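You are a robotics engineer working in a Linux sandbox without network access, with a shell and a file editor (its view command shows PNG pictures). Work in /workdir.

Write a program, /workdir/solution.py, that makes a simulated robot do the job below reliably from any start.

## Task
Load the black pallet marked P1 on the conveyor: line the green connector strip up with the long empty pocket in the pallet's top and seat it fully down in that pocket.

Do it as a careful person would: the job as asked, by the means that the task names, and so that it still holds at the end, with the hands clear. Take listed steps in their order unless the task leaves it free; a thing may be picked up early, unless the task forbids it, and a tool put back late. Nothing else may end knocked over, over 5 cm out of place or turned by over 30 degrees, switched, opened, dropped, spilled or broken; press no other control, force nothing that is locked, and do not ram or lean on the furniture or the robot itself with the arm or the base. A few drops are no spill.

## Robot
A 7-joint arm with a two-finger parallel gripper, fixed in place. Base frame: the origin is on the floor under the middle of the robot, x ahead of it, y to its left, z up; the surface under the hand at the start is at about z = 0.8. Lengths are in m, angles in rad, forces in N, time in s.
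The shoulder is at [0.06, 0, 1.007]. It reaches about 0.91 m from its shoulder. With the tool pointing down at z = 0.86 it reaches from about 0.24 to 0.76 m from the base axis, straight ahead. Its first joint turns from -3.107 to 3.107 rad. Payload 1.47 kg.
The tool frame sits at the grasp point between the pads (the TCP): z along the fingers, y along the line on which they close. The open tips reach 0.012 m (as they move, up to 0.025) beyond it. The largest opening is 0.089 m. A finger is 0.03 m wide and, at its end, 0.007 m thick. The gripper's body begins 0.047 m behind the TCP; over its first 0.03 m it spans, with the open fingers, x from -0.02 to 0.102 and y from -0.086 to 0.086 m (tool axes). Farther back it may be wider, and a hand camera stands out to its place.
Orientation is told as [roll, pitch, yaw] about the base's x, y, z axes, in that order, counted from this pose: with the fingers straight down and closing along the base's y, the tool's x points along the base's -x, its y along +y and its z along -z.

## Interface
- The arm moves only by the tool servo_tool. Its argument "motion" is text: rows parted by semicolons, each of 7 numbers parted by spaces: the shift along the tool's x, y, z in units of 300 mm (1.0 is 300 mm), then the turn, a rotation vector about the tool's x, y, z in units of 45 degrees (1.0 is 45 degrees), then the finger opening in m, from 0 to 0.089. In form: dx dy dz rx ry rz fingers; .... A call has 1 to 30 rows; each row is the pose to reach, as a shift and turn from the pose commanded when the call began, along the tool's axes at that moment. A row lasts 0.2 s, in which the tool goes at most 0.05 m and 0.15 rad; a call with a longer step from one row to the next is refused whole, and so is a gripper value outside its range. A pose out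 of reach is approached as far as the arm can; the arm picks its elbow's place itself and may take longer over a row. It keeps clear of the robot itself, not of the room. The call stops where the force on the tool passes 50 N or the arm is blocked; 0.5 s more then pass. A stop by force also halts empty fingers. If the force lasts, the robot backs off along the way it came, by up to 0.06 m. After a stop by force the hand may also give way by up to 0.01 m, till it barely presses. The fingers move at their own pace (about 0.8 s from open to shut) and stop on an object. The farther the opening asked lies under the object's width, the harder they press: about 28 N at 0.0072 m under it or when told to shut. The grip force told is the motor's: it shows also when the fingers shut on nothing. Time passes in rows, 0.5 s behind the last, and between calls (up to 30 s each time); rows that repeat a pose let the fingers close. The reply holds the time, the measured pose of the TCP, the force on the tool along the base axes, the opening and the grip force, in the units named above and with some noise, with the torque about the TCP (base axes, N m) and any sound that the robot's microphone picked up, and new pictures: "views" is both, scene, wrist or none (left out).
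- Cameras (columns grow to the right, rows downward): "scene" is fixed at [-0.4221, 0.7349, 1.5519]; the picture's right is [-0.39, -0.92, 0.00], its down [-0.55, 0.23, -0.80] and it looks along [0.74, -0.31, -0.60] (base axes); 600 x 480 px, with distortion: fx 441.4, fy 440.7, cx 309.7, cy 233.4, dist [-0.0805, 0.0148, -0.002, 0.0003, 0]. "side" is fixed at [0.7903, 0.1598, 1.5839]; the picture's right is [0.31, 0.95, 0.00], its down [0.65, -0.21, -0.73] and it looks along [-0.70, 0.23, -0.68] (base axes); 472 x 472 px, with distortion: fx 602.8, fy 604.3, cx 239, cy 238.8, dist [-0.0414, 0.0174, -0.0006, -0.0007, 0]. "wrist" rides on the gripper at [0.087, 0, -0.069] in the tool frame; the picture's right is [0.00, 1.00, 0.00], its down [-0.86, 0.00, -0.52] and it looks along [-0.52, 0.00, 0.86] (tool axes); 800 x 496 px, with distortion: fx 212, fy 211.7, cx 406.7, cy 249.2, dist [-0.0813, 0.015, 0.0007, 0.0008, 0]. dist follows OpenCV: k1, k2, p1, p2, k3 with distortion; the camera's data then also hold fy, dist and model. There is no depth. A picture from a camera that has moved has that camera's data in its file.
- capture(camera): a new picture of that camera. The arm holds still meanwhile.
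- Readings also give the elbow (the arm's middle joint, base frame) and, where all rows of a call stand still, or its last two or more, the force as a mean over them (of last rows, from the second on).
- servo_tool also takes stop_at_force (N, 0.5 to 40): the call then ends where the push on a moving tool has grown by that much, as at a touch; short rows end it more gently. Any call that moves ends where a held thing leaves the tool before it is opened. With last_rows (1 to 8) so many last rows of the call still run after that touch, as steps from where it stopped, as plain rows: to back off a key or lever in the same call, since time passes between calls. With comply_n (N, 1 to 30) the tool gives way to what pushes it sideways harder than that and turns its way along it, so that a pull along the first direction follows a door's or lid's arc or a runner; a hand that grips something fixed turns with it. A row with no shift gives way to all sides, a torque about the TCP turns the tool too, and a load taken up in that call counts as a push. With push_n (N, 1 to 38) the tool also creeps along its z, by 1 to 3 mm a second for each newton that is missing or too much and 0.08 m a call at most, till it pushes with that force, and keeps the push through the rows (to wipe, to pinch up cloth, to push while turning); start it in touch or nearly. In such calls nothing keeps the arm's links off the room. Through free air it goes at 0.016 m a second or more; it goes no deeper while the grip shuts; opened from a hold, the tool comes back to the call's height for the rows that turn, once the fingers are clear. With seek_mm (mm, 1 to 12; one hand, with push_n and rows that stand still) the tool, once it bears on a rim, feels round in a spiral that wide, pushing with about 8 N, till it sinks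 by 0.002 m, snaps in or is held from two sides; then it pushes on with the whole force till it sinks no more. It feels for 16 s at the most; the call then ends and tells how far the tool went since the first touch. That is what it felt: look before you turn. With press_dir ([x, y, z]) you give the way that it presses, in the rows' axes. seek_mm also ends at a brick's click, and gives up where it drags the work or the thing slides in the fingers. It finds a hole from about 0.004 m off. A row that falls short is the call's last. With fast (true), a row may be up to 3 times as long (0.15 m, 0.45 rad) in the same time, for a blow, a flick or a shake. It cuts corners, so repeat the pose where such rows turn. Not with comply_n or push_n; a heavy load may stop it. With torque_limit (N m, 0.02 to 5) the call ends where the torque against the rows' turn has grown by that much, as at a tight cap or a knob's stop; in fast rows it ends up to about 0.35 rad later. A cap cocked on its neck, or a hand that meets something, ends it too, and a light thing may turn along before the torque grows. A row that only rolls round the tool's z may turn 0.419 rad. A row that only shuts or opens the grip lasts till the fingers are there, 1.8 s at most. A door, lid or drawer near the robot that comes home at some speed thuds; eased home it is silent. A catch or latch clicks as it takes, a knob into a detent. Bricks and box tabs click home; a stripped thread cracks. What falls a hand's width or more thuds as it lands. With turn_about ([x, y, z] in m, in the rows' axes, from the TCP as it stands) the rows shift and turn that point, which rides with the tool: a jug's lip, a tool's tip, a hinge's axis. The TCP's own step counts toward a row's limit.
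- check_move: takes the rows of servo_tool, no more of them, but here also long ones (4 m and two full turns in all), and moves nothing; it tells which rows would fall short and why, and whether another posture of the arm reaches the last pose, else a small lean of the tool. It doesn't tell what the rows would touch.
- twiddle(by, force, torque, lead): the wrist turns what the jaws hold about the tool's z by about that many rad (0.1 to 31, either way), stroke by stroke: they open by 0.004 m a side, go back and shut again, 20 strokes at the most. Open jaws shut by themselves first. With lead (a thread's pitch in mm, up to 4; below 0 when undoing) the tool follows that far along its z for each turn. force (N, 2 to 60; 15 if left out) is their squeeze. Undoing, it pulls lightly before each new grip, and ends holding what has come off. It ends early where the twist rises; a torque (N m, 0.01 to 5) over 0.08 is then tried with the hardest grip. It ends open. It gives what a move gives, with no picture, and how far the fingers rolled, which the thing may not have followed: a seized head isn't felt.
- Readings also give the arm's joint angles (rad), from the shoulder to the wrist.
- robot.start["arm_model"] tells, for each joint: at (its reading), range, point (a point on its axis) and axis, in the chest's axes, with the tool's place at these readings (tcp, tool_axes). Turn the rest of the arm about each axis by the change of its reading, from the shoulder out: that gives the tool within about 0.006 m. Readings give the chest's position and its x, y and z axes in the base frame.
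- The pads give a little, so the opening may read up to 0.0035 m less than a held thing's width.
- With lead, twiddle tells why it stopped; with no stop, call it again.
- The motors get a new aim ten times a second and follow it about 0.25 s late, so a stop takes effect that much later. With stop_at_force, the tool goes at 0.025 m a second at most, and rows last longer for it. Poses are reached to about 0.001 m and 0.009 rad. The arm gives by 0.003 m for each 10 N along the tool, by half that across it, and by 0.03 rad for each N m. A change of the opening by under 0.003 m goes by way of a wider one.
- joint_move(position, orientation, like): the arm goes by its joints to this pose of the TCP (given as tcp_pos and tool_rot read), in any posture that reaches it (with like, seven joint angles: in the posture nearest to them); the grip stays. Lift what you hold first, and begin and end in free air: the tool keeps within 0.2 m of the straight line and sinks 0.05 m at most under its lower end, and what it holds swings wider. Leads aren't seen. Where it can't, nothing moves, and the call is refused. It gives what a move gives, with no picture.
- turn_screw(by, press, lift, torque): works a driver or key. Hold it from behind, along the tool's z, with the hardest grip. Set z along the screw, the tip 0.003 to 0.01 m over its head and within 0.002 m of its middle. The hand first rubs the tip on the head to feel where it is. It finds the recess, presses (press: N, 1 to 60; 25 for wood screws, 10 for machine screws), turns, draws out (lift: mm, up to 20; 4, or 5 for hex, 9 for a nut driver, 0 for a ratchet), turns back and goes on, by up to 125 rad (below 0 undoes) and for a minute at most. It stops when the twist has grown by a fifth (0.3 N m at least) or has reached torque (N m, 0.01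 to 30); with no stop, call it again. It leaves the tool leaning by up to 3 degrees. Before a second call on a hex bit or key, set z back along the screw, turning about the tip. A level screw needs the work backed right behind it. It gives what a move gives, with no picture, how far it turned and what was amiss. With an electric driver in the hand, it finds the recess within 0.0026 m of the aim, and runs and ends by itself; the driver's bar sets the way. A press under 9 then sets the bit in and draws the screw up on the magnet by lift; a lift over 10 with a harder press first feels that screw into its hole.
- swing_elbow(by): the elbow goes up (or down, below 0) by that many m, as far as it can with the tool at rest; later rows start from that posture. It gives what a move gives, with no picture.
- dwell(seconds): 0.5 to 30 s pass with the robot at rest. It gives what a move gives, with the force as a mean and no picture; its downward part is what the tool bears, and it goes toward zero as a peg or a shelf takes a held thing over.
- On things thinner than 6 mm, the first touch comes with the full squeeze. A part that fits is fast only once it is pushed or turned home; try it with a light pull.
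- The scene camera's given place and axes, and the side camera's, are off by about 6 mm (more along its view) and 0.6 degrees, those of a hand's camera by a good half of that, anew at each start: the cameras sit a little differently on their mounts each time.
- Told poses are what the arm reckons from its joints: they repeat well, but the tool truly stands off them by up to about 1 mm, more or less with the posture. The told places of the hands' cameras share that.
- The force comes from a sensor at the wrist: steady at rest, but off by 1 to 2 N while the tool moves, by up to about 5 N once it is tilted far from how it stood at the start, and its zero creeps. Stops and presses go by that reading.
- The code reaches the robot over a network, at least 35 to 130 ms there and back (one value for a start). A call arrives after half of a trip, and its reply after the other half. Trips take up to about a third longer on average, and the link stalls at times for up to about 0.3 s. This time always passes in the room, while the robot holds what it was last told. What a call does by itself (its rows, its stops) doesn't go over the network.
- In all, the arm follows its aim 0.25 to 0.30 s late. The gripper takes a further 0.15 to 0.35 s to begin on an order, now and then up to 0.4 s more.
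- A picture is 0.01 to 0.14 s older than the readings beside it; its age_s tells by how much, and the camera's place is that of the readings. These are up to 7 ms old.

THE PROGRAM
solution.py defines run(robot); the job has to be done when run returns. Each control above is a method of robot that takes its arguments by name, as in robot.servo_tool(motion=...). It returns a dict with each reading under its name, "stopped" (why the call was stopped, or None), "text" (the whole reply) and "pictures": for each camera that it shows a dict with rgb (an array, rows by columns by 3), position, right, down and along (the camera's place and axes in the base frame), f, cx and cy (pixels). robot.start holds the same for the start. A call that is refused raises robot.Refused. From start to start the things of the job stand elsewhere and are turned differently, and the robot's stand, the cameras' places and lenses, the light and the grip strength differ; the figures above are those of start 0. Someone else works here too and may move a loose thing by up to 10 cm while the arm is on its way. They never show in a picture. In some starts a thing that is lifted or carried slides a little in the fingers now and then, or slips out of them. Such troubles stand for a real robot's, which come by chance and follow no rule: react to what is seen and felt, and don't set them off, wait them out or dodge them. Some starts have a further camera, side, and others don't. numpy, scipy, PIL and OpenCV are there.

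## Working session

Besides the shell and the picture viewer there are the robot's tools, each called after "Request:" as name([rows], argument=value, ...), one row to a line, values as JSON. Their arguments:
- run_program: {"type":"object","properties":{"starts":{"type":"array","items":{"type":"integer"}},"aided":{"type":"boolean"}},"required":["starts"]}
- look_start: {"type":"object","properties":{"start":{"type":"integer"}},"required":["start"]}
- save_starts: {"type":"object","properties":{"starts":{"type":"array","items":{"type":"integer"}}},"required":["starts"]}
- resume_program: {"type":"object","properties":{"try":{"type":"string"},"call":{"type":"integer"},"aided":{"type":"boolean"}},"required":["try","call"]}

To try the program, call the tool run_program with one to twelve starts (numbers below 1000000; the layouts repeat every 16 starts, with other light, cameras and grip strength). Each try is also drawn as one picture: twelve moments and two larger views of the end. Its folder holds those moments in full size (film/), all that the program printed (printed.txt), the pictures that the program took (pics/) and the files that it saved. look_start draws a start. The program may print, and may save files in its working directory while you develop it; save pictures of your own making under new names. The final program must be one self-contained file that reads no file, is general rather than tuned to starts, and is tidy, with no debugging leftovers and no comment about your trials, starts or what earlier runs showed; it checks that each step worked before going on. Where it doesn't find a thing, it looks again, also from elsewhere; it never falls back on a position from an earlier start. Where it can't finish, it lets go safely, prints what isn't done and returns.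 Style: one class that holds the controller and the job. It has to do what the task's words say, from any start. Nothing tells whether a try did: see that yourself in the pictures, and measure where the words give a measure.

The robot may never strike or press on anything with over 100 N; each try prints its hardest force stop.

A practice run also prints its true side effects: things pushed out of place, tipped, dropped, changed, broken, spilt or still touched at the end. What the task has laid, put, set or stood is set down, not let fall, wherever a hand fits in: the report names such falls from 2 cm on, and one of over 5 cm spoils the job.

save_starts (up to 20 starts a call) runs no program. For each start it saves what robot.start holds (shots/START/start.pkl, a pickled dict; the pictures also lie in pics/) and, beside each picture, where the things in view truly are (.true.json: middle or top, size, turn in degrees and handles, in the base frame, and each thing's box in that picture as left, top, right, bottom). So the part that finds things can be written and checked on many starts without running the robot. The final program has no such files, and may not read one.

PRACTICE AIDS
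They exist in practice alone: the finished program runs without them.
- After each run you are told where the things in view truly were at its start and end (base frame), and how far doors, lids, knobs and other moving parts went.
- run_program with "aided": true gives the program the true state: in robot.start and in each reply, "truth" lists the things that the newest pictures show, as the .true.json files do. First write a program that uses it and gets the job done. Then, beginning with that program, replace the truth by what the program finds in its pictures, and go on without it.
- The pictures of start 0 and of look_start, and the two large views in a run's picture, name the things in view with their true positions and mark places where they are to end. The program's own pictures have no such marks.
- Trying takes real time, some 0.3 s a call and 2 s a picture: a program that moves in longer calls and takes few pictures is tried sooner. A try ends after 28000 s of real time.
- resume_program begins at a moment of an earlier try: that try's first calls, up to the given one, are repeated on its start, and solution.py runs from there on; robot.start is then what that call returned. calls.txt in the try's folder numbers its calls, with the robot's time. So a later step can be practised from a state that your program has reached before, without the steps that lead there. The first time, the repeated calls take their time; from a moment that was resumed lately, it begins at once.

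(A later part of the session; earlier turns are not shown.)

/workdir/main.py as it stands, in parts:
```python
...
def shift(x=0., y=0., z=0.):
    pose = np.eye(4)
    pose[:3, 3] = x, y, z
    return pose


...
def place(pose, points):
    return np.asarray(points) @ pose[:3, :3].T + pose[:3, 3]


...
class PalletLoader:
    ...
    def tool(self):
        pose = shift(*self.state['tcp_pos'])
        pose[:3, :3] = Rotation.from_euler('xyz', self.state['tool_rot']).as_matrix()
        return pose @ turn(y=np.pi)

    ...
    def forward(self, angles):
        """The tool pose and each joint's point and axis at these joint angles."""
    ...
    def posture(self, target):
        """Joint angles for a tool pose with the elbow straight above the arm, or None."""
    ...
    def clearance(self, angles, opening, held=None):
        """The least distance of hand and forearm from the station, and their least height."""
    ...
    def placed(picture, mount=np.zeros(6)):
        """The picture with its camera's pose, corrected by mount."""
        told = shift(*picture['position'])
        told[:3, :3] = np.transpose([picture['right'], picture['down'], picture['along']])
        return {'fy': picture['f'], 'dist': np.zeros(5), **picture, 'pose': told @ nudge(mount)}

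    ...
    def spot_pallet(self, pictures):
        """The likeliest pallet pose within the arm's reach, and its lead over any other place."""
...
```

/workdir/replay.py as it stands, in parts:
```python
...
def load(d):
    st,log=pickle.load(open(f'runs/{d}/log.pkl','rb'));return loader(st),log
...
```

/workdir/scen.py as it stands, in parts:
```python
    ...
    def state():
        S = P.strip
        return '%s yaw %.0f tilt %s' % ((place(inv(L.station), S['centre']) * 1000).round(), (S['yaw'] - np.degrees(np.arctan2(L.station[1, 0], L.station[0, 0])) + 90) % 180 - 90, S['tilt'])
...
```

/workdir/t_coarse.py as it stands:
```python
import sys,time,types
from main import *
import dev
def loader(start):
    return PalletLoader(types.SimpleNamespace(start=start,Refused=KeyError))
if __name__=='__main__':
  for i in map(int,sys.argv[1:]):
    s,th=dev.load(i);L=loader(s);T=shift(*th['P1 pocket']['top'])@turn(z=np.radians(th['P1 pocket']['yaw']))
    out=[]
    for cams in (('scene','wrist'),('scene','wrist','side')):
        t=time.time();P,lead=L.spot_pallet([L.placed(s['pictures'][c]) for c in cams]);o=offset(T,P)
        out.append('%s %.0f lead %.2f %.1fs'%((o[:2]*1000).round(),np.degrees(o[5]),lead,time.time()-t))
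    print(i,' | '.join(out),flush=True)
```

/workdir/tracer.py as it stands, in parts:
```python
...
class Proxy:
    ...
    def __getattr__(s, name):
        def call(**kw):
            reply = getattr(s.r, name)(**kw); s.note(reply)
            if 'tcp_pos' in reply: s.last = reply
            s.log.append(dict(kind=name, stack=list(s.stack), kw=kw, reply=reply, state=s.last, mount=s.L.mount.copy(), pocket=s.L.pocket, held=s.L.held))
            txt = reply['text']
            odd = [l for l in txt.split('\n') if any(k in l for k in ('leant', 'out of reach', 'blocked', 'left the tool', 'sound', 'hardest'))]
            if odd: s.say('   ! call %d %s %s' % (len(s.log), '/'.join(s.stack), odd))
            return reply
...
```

```bash
cd /workdir && cat > tr.sh <<'EOF'
#!/bin/bash
# compact trace
sed -e 's/ calls / /; s/-> None //; s/strip //; s/  */ /g' runs/$1/trace.txt | grep -v '^ *find_strip' | cut -c1-${2:-150}
EOF
chmod +x tr.sh; for d in 48 50 61; do echo == $d; ./tr.sh 009_start$d | head -52; done; python t_coarse.py 3; python - <<'EOF'
from replay import *
L,log=load('009_start51');st=L.robot.start;print(list(st['pictures']))
print(L.spot_pallet([L.placed(p) for p in st['pictures'].values()]))
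EOF
```

```text
== 48
find_pallet 2-13 t 26 -> True [-0.0849 0.4682 0.807 ] yaw 72.2 tilt 0 q [ 0.9 -0. -0.3 1.9 0.5 1.2 -0.3]
#### rollm
find_14-14 t 26 -> strip [-0.0849 0.4682 0.807 ] yaw 72.2 tilt 0 q [ 0.9 -0. -0.3 1.9 0.5 1.2 -0.3]
 pick 17-21 t 40 [-0.0857 0.4689 0.867 ] yaw 72.2 tilt 0 q [ 1.5 0.7 0.1 1.2 -0. 1.2 -0.4]
find_29-29 t 52 -> strip [-0.1426 0.1901 0.807 ] yaw -15.8 tilt 180 q [ 1.9 1.2 -0.4 0.7 -0.4 2.2 0.7]
 pick 34-37 t 62 -> RAISE the was not between the fingers strip [-0.1556 0.2508 0.807 ] yaw -16.8 tilt 180 q [ 1.5 0. -0.3 2.3 0. 0.9 0.7]
setback: the was not between the fingers
find_38-38 t 62 -> strip [-0.1556 0.2508 0.807 ] yaw -16.8 tilt 180 q [ 1.5 0. -0.3 2.3 0. 0.9 0.7]
 pick 43-47 t 84 [-0.1563 0.2501 0.867 ] yaw -16.8 tilt 180 q [ 1.8 0.1 -0.4 2.2 0. 0.9 0.8]
set_down 49-53 t 91 [-0.1386 0.2594 0.807 ] yaw -29.8 tilt 180 q [ 1.8 0.2 -0.5 2.1 0.1 0.9 1. ]
find_56-56 t 94 -> strip [-0.1386 0.2594 0.807 ] yaw -29.8 tilt 180 q [ 1.8 0.1 -0.5 2.1 0.1 0.9 1. ]
 pick 59-63 t 104 [-0.1684 0.2762 0.848 ] yaw -29.8 tilt 180 q [ 2.2 0.2 -0.3 2.3 -1.2 1.1 2.4]
 ! call 69 set_down/release/straight ['the wrist leant on something, up to 54 N', 'hardest press of base, trunk or arm so far: 54 N', 'stopped in row 
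set_down 65-69 t 118 [-0.1082 0.2418 0.807 ] yaw -30.8 tilt 0 q [ 1.2 0.6 -0.3 1.5 0.6 1.7 0.6]
 ! call 70 set_fingers ['hardest press of base, trunk or arm so far: 54 N']
 ! call 71 straight ['the wrist leant on something, up to 16 N', 'hardest press of base, trunk or arm so far: 54 N', 'stopped in row 2: the arm was bl
find_72-72 t 121 -> strip [-0.1082 0.2418 0.807 ] yaw -30.8 tilt 0 q [ 1.2 0.6 -0.3 1.5 0.6 1.7 0.6]
 ! call 73 fetch/travel ['hardest press of base, trunk or arm so far: 54 N']
 ! call 75 fetch/pick/straight ['hardest press of base, trunk or arm so far: 54 N']
 ! call 76 fetch/pick/straight ['hardest press of base, trunk or arm so far: 54 N']
 ! call 78 fetch/pick/set_fingers ['hardest press of base, trunk or arm so far: 54 N']
 ! call 79 fetch/pick/straight ['hardest press of base, trunk or arm so far: 54 N']
 pick 75-79 t 131 [-0.1103 0.2411 0.868 ] yaw -30.8 tilt 0 q [ 1.6 0.2 -0.3 2. 0.1 0.9 1. ]
 ! call 81 carry/travel ['hardest press of base, trunk or arm so far: 54 N']
carry 81-82 t 138 [-0.009 -0.0004 1.009 ] yaw 0.2 tilt 0 q [ 1.2 0.2 -0.4 1.6 0.1 1.3 -0.1]
 ! call 83 insert/straight ['hardest press of base, trunk or arm so far: 54 N']
 ! call 84 insert/straight ['hardest press of base, trunk or arm so far: 54 N']
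 ! call 86 insert/straight ['hardest press of base, trunk or arm so far: 54 N']
 ! call 88 insert/release/set_fingers ['hardest press of base, trunk or arm so far: 54 N']
 ! call 89 insert/release/straight ['hardest press of base, trunk or arm so far: 54 N']
insert 83-89 t 146 [0.0002 0.0004 0.987 ] yaw 0.2 tilt 0 q [ 1.2 0.3 -0.5 1.6 0.1 1.4 -0.1]
 ! call 90 set_fingers ['hardest press of base, trunk or arm so far: 54 N']
find_91-91 t 148 -> strip [0.0002 0.0004 0.987 ] yaw 0.2 tilt 0 q [ 1.2 0.3 -0.5 1.6 0.1 1.4 -0.1]
 ! call 92 seated/travel ['hardest press of base, trunk or arm so far: 54 N']
 ! call 93 seated/travel ['hardest press of base, trunk or arm so far: 54 N']
 ! call 95 seated/travel ['hardest press of base, trunk or arm so far: 54 N']
 ! call 97 seated/travel ['hardest press of base, trunk or arm so far: 54 N']
seated 92-98 t 156 -> True [0.0002 0.0004 0.987 ] yaw 0.2 tilt 0 q [ 0.7 0.1 0. 1.7 -0. 1.3 -0.9]
rollm: [-143. 190. 807.] yaw -16 tilt 180 -> True steps 5 28-98: [ 0. 0. 987.] yaw 0 tilt 0
#### rollp
find_99-99 t 156 -> strip [0.0002 0.0004 0.987 ] yaw 0.2 tilt 0 q [ 0.7 0.1 0. 1.7 -0. 1.3 -0.9]
 ! call 100 fetch/travel ['hardest press of base, trunk or arm so far: 54 N']
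 ! call 102 fetch/pick/straight ['hardest press of base, trunk or arm so far: 54 N']
 ! call 103 fetch/pick/straight ['hardest press of base, trunk or arm so far: 54 N']
 ! call 105 fetch/pick/set_fingers ['hardest press of base, trunk or arm so far: 54 N']
 ! call 106 fetch/pick/straight ['hardest press of base, trunk or arm so far: 54 N']
 pick 102-106 t 169 [-0.0097 -0.0011 1.046 ] yaw 0.2 tilt 0 q [ 0.7 -0. 0.1 1.9 0. 1.1 -0. ]
 ! call 108 travel ['hardest press of base, trunk or arm so far: 54 N']
 ! call 109 travel ['hardest press of base, trunk or arm so far: 54 N']
 ! call 110 travel ['hardest press of base, trunk or arm so far: 54 N']
 ! call 111 travel ['hardest press of base, trunk or arm so far: 54 N']
 ! call 112 set_fingers ['hardest press of base, trunk or arm so far: 54 N']
== 50
find_pallet 2-14 t 27 -> True [0.0419 0.3888 0.807 ] yaw 79.9 tilt 0 q [-0.8 0.6 0.1 1. 0.3 1.7 -0.7]
#### rollp
find_15-15 t 27 -> strip [0.0419 0.3888 0.807 ] yaw 79.9 tilt 0 q [-0.8 0.6 0.1 1. 0.3 1.7 -0.7]
 slide 18-22 t 46 [-0.0332 0.337 0.807 ] yaw 79.9 tilt 0 q [-0.7 0. 0.4 2.4 0.9 0.7 -1.8]
find_24-24 t 48 -> strip [-0.0332 0.337 0.807 ] yaw 79.9 tilt 0 q [-0.7 0. 0.4 2.4 0.9 0.7 -1.8]
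 pick 28-32 t 58 -> RAISE the slipped out of the fingers strip [0.0268 0.3289 0.807 ] yaw 81.9 tilt 180 q [-0. 0.2 0. 2.1 -0. 0.9 -1.4]
grab: the slipped out of the fingers
find_34-34 t 60 -> strip [0.0268 0.3289 0.807 ] yaw 81.9 tilt 180 q [-0. 0.2 0. 2.1 -0. 0.9 -1.4]
 slide 37-41 t 76 [-0.0543 0.2951 0.807 ] yaw 81.9 tilt 180 q [ 0. 0. -0. 2.3 -0.4 0.8 1.5]
find_43-43 t 78 -> strip [-0.0543 0.2951 0.807 ] yaw 81.9 tilt 180 q [ 0. 0. -0. 2.3 -0.4 0.8 1.5]
 pick 46-50 t 91 [-0.0502 0.3291 0.846 ] yaw 80.9 tilt 180 q [ 0.4 0.6 -0. 1.8 -0.8 1.5 2.5]
 ! call 53 travel ['stopped in row 8: the held thing left the tool; the commanded pose is now the measured one']
mishap failed: the slipped out of the fingers
find_56-58 t 108 -> strip [-0.1664 0.2593 0.807 ] yaw 61.9 tilt 180 q [ 0.1 -0.2 -0.2 2. -0.1 1.3 -0.2]
 pick 63-67 t 119 [-0.1664 0.2583 0.867 ] yaw 62.9 tilt 179 q [ 0.1 -0.2 -0.4 2.5 -0.1 0.9 -1.2]
set_down 69-73 t 129 [-0.0912 0.3212 0.807 ] yaw 59.9 tilt 180 q [ 0.2 0. -0.3 2.3 0. 0.8 -1.1]
find_76-76 t 131 -> strip [-0.0912 0.3212 0.807 ] yaw 59.9 tilt 180 q [ 0.2 -0. -0.3 2.3 -0. 0.9 -1.1]
 ! call 83 fetch/pick/straight ['the wrist leant on something, up to 8 N']
 pick 79-83 t 142 [-0.1083 0.2912 0.847 ] yaw 59.9 tilt 180 q [-0. 0.2 -0.6 2.4 1.2 1.3 -2.5]
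setback: there is no place to set the down
set_down 86-90 t 151 [-0.1414 0.2623 0.807 ] yaw 26.9 tilt 180 q [-0. -0.3 -0.5 2.7 0.9 0.6 -1.6]
find_93-93 t 154 -> strip [-0.1414 0.2623 0.807 ] yaw 26.9 tilt 180 q [-0.1 -0.4 -0.5 2.7 0.8 0.7 -1.6]
 pick 99-103 t 166 [-0.1424 0.2633 0.866 ] yaw 26.9 tilt 180 q [-0.2 -0.1 -0.1 2.4 -0. 0.8 -0.7]
set_down 105-109 t 175 [-0.0912 0.3212 0.807 ] yaw 59.9 tilt 180 q [-0.1 0. 0. 2.3 0. 0.8 -1.1]
find_112-112 t 178 -> strip [-0.0912 0.3212 0.807 ] yaw 59.9 tilt 180 q [-0.1 -0. 0. 2.3 0. 0.9 -1.1]
 ! call 119 fetch/pick/straight ['the wrist leant on something, up to 40 N', 'stopped in row 3: the arm was blocked; the commanded pose is now the mea
 pick 115-119 t 189 [-0.0952 0.3182 0.815 ] yaw 60.9 tilt 180 q [-0.3 0.2 -0.3 2.4 1.3 1.2 -2.6]
setback: there is no place to set the down
 ! call 121 straight ['the wrist leant on something, up to 12 N']
set_down 122-126 t 198 [-0.1394 0.2633 0.807 ] yaw 28.9 tilt 180 q [-0.2 -0.3 -0.3 2.7 1. 0.7 -1.8]
find_129-129 t 201 -> strip [-0.1394 0.2633 0.807 ] yaw 28.9 tilt 180 q [-0.3 -0.3 -0.3 2.7 1. 0.7 -1.7]
 pick 132-136 t 210 [-0.1394 0.2623 0.868 ] yaw 28.9 tilt 180 q [-0.3 -0.1 0.1 2.4 0. 0.9 -0.7]
set_down 138-142 t 220 [-0.0912 0.3202 0.807 ] yaw 59.9 tilt 180 q [-0.2 0. 0.2 2.3 -0. 0.8 -1.1]
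find_145-145 t 223 -> strip [-0.0912 0.3202 0.807 ] yaw 59.9 tilt 180 q [-0.2 -0. 0.2 2.3 0. 0.9 -1.1]
 ! call 149 fetch/pick/straight ['the wrist leant on something, up to 4 N']
 ! call 152 fetch/pick/straight ['the wrist leant on something, up to 14 N']
 pick 148-152 t 234 [-0.1073 0.2892 0.843 ] yaw 59.9 tilt 177 q [-0.4 0.1 -0.2 2.4 1.2 1.2 -2.5]
 ! call 154 set_down/travel ['stopped in row 27: the held thing left the tool; the commanded pose is now the measured one']
set_down 154-154 t 242 -> RAISE the slipped out of the fingers strip [-0.1083 0.3062 0.807 ] yaw 46.9 tilt 0 q [ 0.2 0.3 0. 1.9 -0.6 1.6 -0.5]
setback: the slipped out of the fingers
find_157-157 t 244 -> strip [-0.1083 0.3062 0.807 ] yaw 46.9 tilt 0 q [ 0.2 0.3 0. 1.8 -0.5 1.7 -0.5]
 pick 160-164 t 254 [-0.1073 0.3052 0.867 ] yaw 46.9 tilt 0 q [-0. -0.1 -0. 2.3 0. 0.9 -0.9]
 ! call 166 carry/travel ['stopped in row 19: the held thing left the tool; the commanded pose is now the measured one']
carry 166-166 t 259 -> RAISE the slipped out of the fingers strip [-0.0546 0.1691 0.807 ] yaw -34.1 tilt 0 q [-0.2 0.3 -0.3 1.5 0.1 1.4 0.5]
setback: the slipped out of the fingers
find_169-169 t 262 -> strip [-0.0546 0.1691 0.807 ] yaw -34.1 tilt 0 q [-0.2 0.3 -0.3 1.4 0.1 1.4 0.5]
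 pick 172-176 t 271 [-0.0546 0.1701 0.867 ] yaw -35.1 tilt 0 q [-0.2 0.2 -0.2 2. 0.1 0.9 0.2]
carry 178-179 t 278 [-0.009 0.001 1.007] yaw -0.1 tilt 0 q [-0.5 0.6 -0.1 1.1 0.1 1.5 -0.6]
insert 180-185 t 286 [ 0. -0.0001 0.987 ] yaw -0.1 tilt 0 q [-0.5 0.6 -0.1 1. 0.1 1.5 -0.6]
rollp: [-166. 259. 807.] yaw 62 tilt 180 -> False steps 10 55-185: [ 0. -0. 987.] yaw -0 tilt 0
== 61
find_pallet 2-13 t 27 -> True [0.0323 0.3224 0.807 ] yaw -23.8 tilt 0 q [ 0.3 -0.2 -0.2 2.2 0.4 1. -0.1]
#### rollp
find_14-14 t 27 -> strip [0.0323 0.3224 0.807 ] yaw -23.8 tilt 0 q [ 0.3 -0.2 -0.2 2.2 0.4 1. -0.1]
 pick 18-21 t 44 -> RAISE the was not between the fingers strip [-0.023 0.4003 0.807 ] yaw -22.8 tilt 0 q [ 0.7 0.8 0.1 1.2 -0. 1.2 -2. ]
grab: the was not between the fingers
find_22-22 t 44 -> strip [-0.023 0.4003 0.807 ] yaw -22.8 tilt 0 q [ 0.7 0.8 0.1 1.2 -0. 1.2 -2. ]
 pick 26-30 t 61 [-0.024 0.3993 0.863 ] yaw -22.8 tilt 1 q [ 1. 0.9 -0.3 1. 0.2 1.3 1.2]
 ! call 32 travel ['stopped in row 11: the held thing left the tool; the commanded pose is now the measured one']
mishap failed: the slipped out of the fingers
find_36-36 t 68 -> strip [-0.0249 0.3613 0.807 ] yaw 29.2 tilt 0 q [ 1.1 0.7 -0.3 1.3 -0.2 1.2 0.3]
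 pick 39-43 t 76 [-0.0249 0.3603 0.863 ] yaw 29.2 tilt 1 q [ 0.9 0.7 -0.1 1.3 0.1 1.2 0.2]
 ! call 45 carry/travel ['stopped in row 18: the held thing left the tool; the commanded pose is now the measured one']
carry 45-45 t 81 -> RAISE the slipped out of the fingers strip [-0.0553 0.1902 0.807 ] yaw -19.8 tilt 0 q [ 0.8 0.1 -0.4 1.8 0. 1.3 1.3]
setback: the slipped out of the fingers
find_48-48 t 84 -> strip [-0.0553 0.1902 0.807 ] yaw -19.8 tilt 0 q [ 0.8 0.1 -0.3 1.7 0. 1.4 1.3]
 pick 51-55 t 92 [-0.0553 0.1902 0.864 ] yaw -20.8 tilt 0 q [ 0.8 0.2 -0.2 2. 0.1 0.9 0.9]
carry 57-58 t 99 [-0.0097 -0.0007 1.008 ] yaw 0.2 tilt 1 q [ 0.6 0. -0.4 1.8 0. 1.3 0.2]
insert 59-65 t 107 [0.0003 0.0003 0.987 ] yaw 0.2 tilt 0 q [ 0.6 0. -0.4 1.8 0. 1.3 0.2]
find_67-67 t 109 -> strip [0.0003 0.0003 0.987 ] yaw 0.2 tilt 0 q [ 0.6 0. -0.4 1.8 0. 1.3 0.2]
seated 68-73 t 116 -> True [0.0003 0.0003 0.987 ] yaw 0.2 tilt 0 q [ 0.5 -0.1 -0.3 1.9 -0. 1.3 -0.6]
rollp: [-25. 361. 807.] yaw 29 tilt 0 -> True steps 3 34-73: [ 0. 0. 987.] yaw 0 tilt 0
#### rollm
find_74-74 t 116 -> strip [0.0003 0.0003 0.987 ] yaw 0.2 tilt 0 q [ 0.5 -0.1 -0.3 1.9 -0. 1.3 -0.6]
 pick 77-81 t 128 [-0.0107 -0.0007 1.039 ] yaw 0.2 tilt 9 q [ 0.5 -0.2 -0.2 2. -0.1 1.1 0.3]
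 ! call 84 travel ['stopped in row 12: the held thing left the tool; the commanded pose is now the measured one']
mishap failed: the slipped out of the fingers
find_88-88 t 141 -> strip [-0.0834 0.2061 0.807 ] yaw -13.8 tilt 0 q [ 0.7 0.2 -0. 1.9 0. 1.1 0.7]
 pick 91-95 t 149 [-0.0844 0.2051 0.867 ] yaw -12.8 tilt 0 q [ 0.7 0.2 -0. 2. -0. 0.9 0.9]
carry 97-98 t 156 [-0.0107 -0.0007 1. ] yaw 0.2 tilt 2 q [ 0.4 0. -0.2 1.9 -0. 1.3 0.2]
setback: the sits awkwardly in the fingers
 ! call 100 set_down/travel ['stopped in row 5: the held thing left the tool; the commanded pose is now the measured one']
set_down 100-100 t 158 -> RAISE the slipped out of the fingers strip [-0.0127 -0.0037 0.992 ] yaw -15.8 tilt 0 q [ 0.4 0. -0.2 1.8 0. 1.3 0.6]
setback: the slipped out of the fingers
find_102-102 t 160 -> strip [-0.0127 -0.0037 0.992 ] yaw -15.8 tilt 0 q [ 0.4 0. -0.2 1.8 0. 1.3 0.6]
 pick 105-109 t 171 [-0.0217 -0.0017 1.046 ] yaw -15.8 tilt 1 q [ 0.4 -0.2 -0.1 2. -0.2 1.2 0.6]
setback: there is no free way for the hand
 ! call 112 set_down/travel ['stopped in row 26: the held thing left the tool; the commanded pose is now the measured one']
set_down 112-112 t 179 -> RAISE the slipped out of the fingers strip [-0.0633 0.1861 0.807 ] yaw -22.8 tilt 0 q [ 0.5 0.2 0.2 2. -0. 1. 0.7]
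setback: the slipped out of the fingers
find_115-115 t 182 -> strip [-0.0633 0.1861 0.807 ] yaw -22.8 tilt 0 q [ 0.5 0.2 0.2 1.9 -0. 1. 0.7]
 pick 118-122 t 191 [-0.0643 0.1851 0.867 ] yaw -22.8 tilt 0 q [ 0.5 0.2 0.1 2. -0. 0.9 1. ]
carry 124-125 t 198 [-0.0107 0.0003 1.009 ] yaw 0.2 tilt 0 q [ 0.3 0. -0. 1.9 -0. 1.3 0.2]
insert 126-134 t 207 [0.0003 0.0003 0.987 ] yaw 0.2 tilt 0 q [ 0.3 0. -0. 1.8 0. 1.3 0.2]
find_136-136 t 209 -> strip [0.0003 0.0003 0.987 ] yaw 0.2 tilt 0 q [ 0.3 0. -0. 1.8 0. 1.3 0.2]
seated 137-142 t 217 -> True [0.0003 0.0003 0.987 ] yaw 0.2 tilt 0 q [ 0.2 -0.1 -0.1 1.9 -0. 1.3 -0.6]
rollm: [-83. 206. 807.] yaw -14 tilt 0 -> True steps 6 86-142: [ 0. 0. 987.] yaw 0 tilt 0
#### flip
find_143-143 t 217 -> strip [0.0003 0.0003 0.987 ] yaw 0.2 tilt 0 q [ 0.2 -0.1 -0.1 1.9 -0. 1.3 -0.6]
 pick 146-150 t 228 [-0.0097 0.0003 1.043 ] yaw 0.2 tilt 5 q [ 0.2 -0.2 0.1 2. -0. 1.1 0.3]
set_down 153-158 t 246 [-0.1406 0.2609 0.807 ] yaw -0.8 tilt 0 q [ 0.5 0.1 0.4 2.3 -0.4 0.7 1.3]
find_161-161 t 248 -> strip [-0.1406 0.2609 0.807 ] yaw -0.8 tilt 0 q [ 0.5 0. 0.4 2.3 -0.4 0.7 1.2]
 pick 165-169 t 258 [-0.1755 0.2588 0.847 ] yaw 0.2 tilt 0 q [ 1.2 0.1 0. 2.5 -1.5 1. 2.5]
3 [2. 4.] 3 lead 1.32 14.7s | [-1.  6.] 3 lead 1.58 18.0s
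['scene', 'wrist', 'side']
(array([[ 0.74314483, -0.66913061,  0.        ,  0.436     ],
       [ 0.66913061,  0.74314483,  0.        ,  0.528     ],
       [ 0.        ,  0.        ,  1.        ,  0.98      ],
       [ 0.        ,  0.        ,  0.        ,  1.        ]]), np.float32(1.1081697))
```

```bash
cd /workdir && sed -i "s/'left the tool', 'sound', 'hardest'))\]/'left the tool', 'sound'))]/" tracer.py && cat > t_lean.py <<'EOF'
import sys
from replay import *
for d in sys.argv[1:]:
    d=d.split('/')[-1];L,log=load(d)
    for k,e in enumerate(log,1):
        txt=e['reply']['text']
        if 'leant' in txt:
            L.state=e['state'];L.pocket=e['pocket'];L.station=shift(z=-L.pocket[2,3])@L.pocket;q=np.array(L.state['joint angles'])
            P,J,A=L.forward(q);S=inv(L.station);m=L.posture(L.tool())
            print(d,k,[l for l in txt.split('\n') if 'leant' in l],'q',q.round(2),'model',m.round(2),np.round(L.clearance(m,.046),3),np.round(L.clearance(q,.046),3))
            print('   tcp',place(S,P[:3,3]).round(3),'z',(S[:3,:3]@P[:3,2]).round(2),'J4..7',place(S,J[3:]).round(3).tolist(),'axis6',(S[:3,:3]@A[5]).round(2),'base',S[:2,3].round(2))
EOF
python t_lean.py runs/009_start48 runs/009_start50 runs/009_start61; python - <<'EOF'
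from replay import *
L,log=load('009_start48');m=L.robot.start['arm_model'];print(np.round(m['point'],3),np.round(m['axis'],2),m['tcp'])
EOF
ls runs/009_start48/film runs/009_start50/film; ./tr.sh 009_start48 | grep -v hardest | sed -n 22,60p
```

```text
009_start48 69 ['the wrist leant on something, up to 54 N'] q [ 1.23  0.63 -0.26  1.54  0.65  1.68  0.56] model [1.04 0.61 0.   1.55 0.54 1.62 0.63] [0.037 0.846] [0.037 0.845]
   tcp [-0.122  0.238  0.876] z [-0.63  0.37 -0.68] J4..7 [[-0.347, 0.077, 1.214], [-0.023, 0.136, 1.092], [-0.023, 0.136, 1.092], [-0.027, 0.184, 0.978]] axis6 [0.12 0.92 0.38] base [-0.59  0.04]
009_start48 71 ['the wrist leant on something, up to 16 N'] q [ 1.21  0.64 -0.26  1.48  0.64  1.73  0.57] model [1.02 0.62 0.   1.49 0.53 1.67 0.64] [0.027 0.857] [0.027 0.857]
   tcp [-0.114  0.234  0.889] z [-0.64  0.36 -0.68] J4..7 [[-0.343, 0.074, 1.211], [-0.014, 0.131, 1.103], [-0.014, 0.131, 1.103], [-0.018, 0.18, 0.99]] axis6 [0.11 0.92 0.39] base [-0.59  0.04]
009_start48 150 ['the wrist leant on something, up to 53 N'] q [ 1.06  0.61 -0.03  1.55  0.55  1.62  0.62] model [1.04 0.61 0.   1.55 0.53 1.62 0.63] [0.037 0.844] [0.037 0.843]
   tcp [-0.122  0.239  0.874] z [-0.63  0.36 -0.69] J4..7 [[-0.341, 0.054, 1.216], [-0.024, 0.134, 1.088], [-0.024, 0.134, 1.088], [-0.027, 0.186, 0.976]] axis6 [0.06 0.91 0.41] base [-0.59  0.04]
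009_start48 152 ['the wrist leant on something, up to 21 N'] q [ 1.04  0.63 -0.03  1.48  0.54  1.68  0.64] model [1.02 0.63 0.   1.49 0.52 1.68 0.65] [0.026 0.856] [0.025 0.855]
   tcp [-0.113  0.233  0.886] z [-0.64  0.35 -0.68] J4..7 [[-0.336, 0.051, 1.212], [-0.012, 0.128, 1.1], [-0.012, 0.128, 1.1], [-0.016, 0.18, 0.988]] axis6 [0.05 0.91 0.42] base [-0.59  0.04]
009_start48 154 ['the wrist leant on something, up to 22 N'] q [ 1.37  0.19 -0.08  2.04  0.    0.9   1.04] model [ 1.3   0.19  0.    2.04 -0.02  0.9   1.06] [0.094 0.866] [0.093 0.866]
   tcp [-0.105  0.241  0.89 ] z [ 0.02 -0.01 -1.  ] J4..7 [[-0.453, 0.052, 1.285], [-0.175, 0.206, 1.136], [-0.175, 0.206, 1.136], [-0.107, 0.242, 1.04]] axis6 [-0.49  0.87 -0.01] base [-0.59  0.04]
009_start50 83 ['the wrist leant on something, up to 8 N'] q [-0.02  0.17 -0.61  2.41  1.25  1.27 -2.53] model [-0.61  0.14  0.    2.42  1.19  1.19 -2.5 ] [0.018 0.847] [0.019 0.846]
   tcp [-0.114  0.281  0.871] z [ 0.43  0.75 -0.5 ] J4..7 [[-0.436, 0.311, 1.289], [-0.242, 0.144, 1.048], [-0.242, 0.144, 1.048], [-0.179, 0.168, 0.946]] axis6 [ 0.85 -0.16  0.5 ] base [-0.59  0.34]
009_start50 119 ['the wrist leant on something, up to 40 N'] q [-0.26  0.24 -0.28  2.41  1.32  1.18 -2.59] model [-0.52  0.23  0.    2.41  1.29  1.13 -2.58] [0.041 0.815] [0.041 0.815]
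   tcp [-0.1    0.307  0.84 ] z [ 0.42  0.76 -0.5 ] J4..7 [[-0.417, 0.299, 1.28], [-0.224, 0.167, 1.018], [-0.224, 0.167, 1.018], [-0.164, 0.193, 0.914]] axis6 [ 0.87 -0.19  0.45] base [-0.59  0.34]
009_start50 121 ['the wrist leant on something, up to 12 N'] q [-0.25  0.2  -0.28  2.42  1.31  1.18 -2.57] model [-0.52  0.2   0.    2.43  1.28  1.14 -2.56] [0.047 0.823] [0.047 0.822]
   tcp [-0.103  0.311  0.847] z [ 0.42  0.76 -0.5 ] J4..7 [[-0.425, 0.302, 1.284], [-0.227, 0.171, 1.025], [-0.227, 0.171, 1.025], [-0.166, 0.197, 0.922]] axis6 [ 0.87 -0.17  0.47] base [-0.59  0.34]
009_start50 149 ['the wrist leant on something, up to 4 N'] q [-0.39  0.26 -0.12  2.4   1.34  1.14 -2.6 ] model [-0.51  0.25  0.    2.4   1.32  1.11 -2.6 ] [0.043 0.806] [0.043 0.805]
   tcp [-0.096  0.31   0.83 ] z [ 0.43  0.75 -0.5 ] J4..7 [[-0.414, 0.289, 1.277], [-0.22, 0.171, 1.009], [-0.22, 0.171, 1.009], [-0.161, 0.197, 0.905]] axis6 [ 0.87 -0.21  0.44] base [-0.59  0.34]
009_start50 152 ['the wrist leant on something, up to 14 N'] q [-0.44  0.15 -0.18  2.41  1.21  1.21 -2.52] model [-0.61  0.14  0.    2.41  1.19  1.19 -2.51] [0.017 0.845] [0.017 0.845]
   tcp [-0.113  0.279  0.87 ] z [ 0.43  0.75 -0.5 ] J4..7 [[-0.446, 0.295, 1.289], [-0.243, 0.142, 1.046], [-0.243, 0.142, 1.046], [-0.178, 0.167, 0.945]] axis6 [ 0.85 -0.15  0.51] base [-0.59  0.34]
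[[ 0.06   0.     0.   ]
 [ 0.06   0.     0.   ]
 [ 0.076 -0.049  0.288]
 [ 0.059 -0.     0.298]
 [-0.047  0.313  0.416]
 [-0.047  0.313  0.416]
 [-0.071  0.385  0.319]] [[ 0.    0.    1.  ]
 [-0.95 -0.31  0.  ]
 [ 0.05 -0.17  0.98]
 [-0.95 -0.32 -0.  ]
 [-0.32  0.94  0.12]
 [-0.95 -0.32 -0.  ]
 [-0.    0.   -1.  ]] [-0.0712, 0.3851, 0.1692]
runs/009_start48/film:
00_0s.png
01_29s.png
02_41s.png
03_58s.png
04_82s.png
05_99s.png
06_118s.png
07_146s.png
08_176s.png
09_217s.png
10_244s.png
11_283s.png

runs/009_start50/film:
00_0s.png
01_27s.png
02_46s.png
03_66s.png
04_82s.png
05_108s.png
06_122s.png
07_147s.png
08_175s.png
09_209s.png
10_247s.png
11_286s.png
find_99-99 t 156 -> strip [0.0002 0.0004 0.987 ] yaw 0.2 tilt 0 q [ 0.7 0.1 0. 1.7 -0. 1.3 -0.9]
 pick 102-106 t 169 [-0.0097 -0.0011 1.046 ] yaw 0.2 tilt 0 q [ 0.7 -0. 0.1 1.9 0. 1.1 -0. ]
find_118-118 t 197 -> strip [-0.0879 0.2977 0.807 ] yaw 70.2 tilt 180 q [ 1.3 0.3 0.7 2.2 -1.3 1.5 -2.3]
 pick 124-128 t 213 [-0.0879 0.2977 0.867 ] yaw 70.2 tilt 180 q [ 1.3 0.3 0.1 1.8 -0. 1. -0.6]
set_down 130-134 t 223 [-0.1386 0.2594 0.807 ] yaw -29.8 tilt 180 q [ 1.5 0.2 -0.1 2.1 0. 0.9 1.1]
find_137-137 t 226 -> strip [-0.1386 0.2594 0.807 ] yaw -29.8 tilt 180 q [ 1.5 0.1 -0.1 2.1 0. 0.9 1.1]
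 pick 140-144 t 236 [-0.1691 0.2755 0.847 ] yaw -29.8 tilt 180 q [ 1.9 0.2 0. 2.3 -1.2 1.2 2.5]
set_down 146-150 t 250 [-0.106 0.2411 0.807 ] yaw -29.8 tilt 0 q [ 1.1 0.6 -0. 1.6 0.5 1.6 0.6]
find_153-153 t 253 -> strip [-0.106 0.2411 0.807 ] yaw -29.8 tilt 0 q [ 1. 0.6 -0. 1.5 0.5 1.7 0.6]
 pick 156-160 t 263 [-0.1067 0.2404 0.867 ] yaw -29.8 tilt 0 q [ 1.3 0.2 -0.1 2. 0. 0.9 1. ]
carry 162-163 t 269 [-0.009 -0.0004 1.009 ] yaw 0.2 tilt 0 q [ 1. 0.2 -0.2 1.6 0. 1.3 -0. ]
insert 164-172 t 278 [0.0002 0.0004 0.987 ] yaw 0.2 tilt 0 q [ 1. 0.2 -0.2 1.6 0. 1.4 -0. ]
find_174-174 t 280 -> strip [0.0002 0.0004 0.987 ] yaw 0.2 tilt 0 q [ 1. 0.2 -0.2 1.6 0. 1.4 -0. ]
setback: there is no free way for the hand
find_175-175 t 280 -> strip [0.0002 0.0004 0.987 ] yaw 0.2 tilt 0 q [ 1. 0.2 -0.2 1.6 0. 1.4 -0. ]
setback: there is no free way for the hand
find_176-176 t 280 -> strip [0.0002 0.0004 0.987 ] yaw 0.2 tilt 0 q [ 1. 0.2 -0.2 1.6 0. 1.4 -0. ]
setback: there is no free way for the hand
find_177-177 t 280 -> strip [0.0002 0.0004 0.987 ] yaw 0.2 tilt 0 q [ 1. 0.2 -0.2 1.6 0. 1.4 -0. ]
setback: there is no free way for the hand
find_178-178 t 280 -> strip [0.0002 0.0004 0.987 ] yaw 0.2 tilt 0 q [ 1. 0.2 -0.2 1.6 0. 1.4 -0. ]
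setback: there is no free way for the hand
find_179-179 t 280 -> strip [0.0002 0.0004 0.987 ] yaw 0.2 tilt 0 q [ 1. 0.2 -0.2 1.6 0. 1.4 -0. ]
setback: there is no free way for the hand
find_180-180 t 280 -> strip [0.0002 0.0004 0.987 ] yaw 0.2 tilt 0 q [ 1. 0.2 -0.2 1.6 0. 1.4 -0. ]
setback: there is no free way for the hand
rollp: [-88. 298. 807.] yaw 70 tilt 180 -> False steps 10 116-180: [ 0. 0. 987.] yaw 0 tilt 0
```

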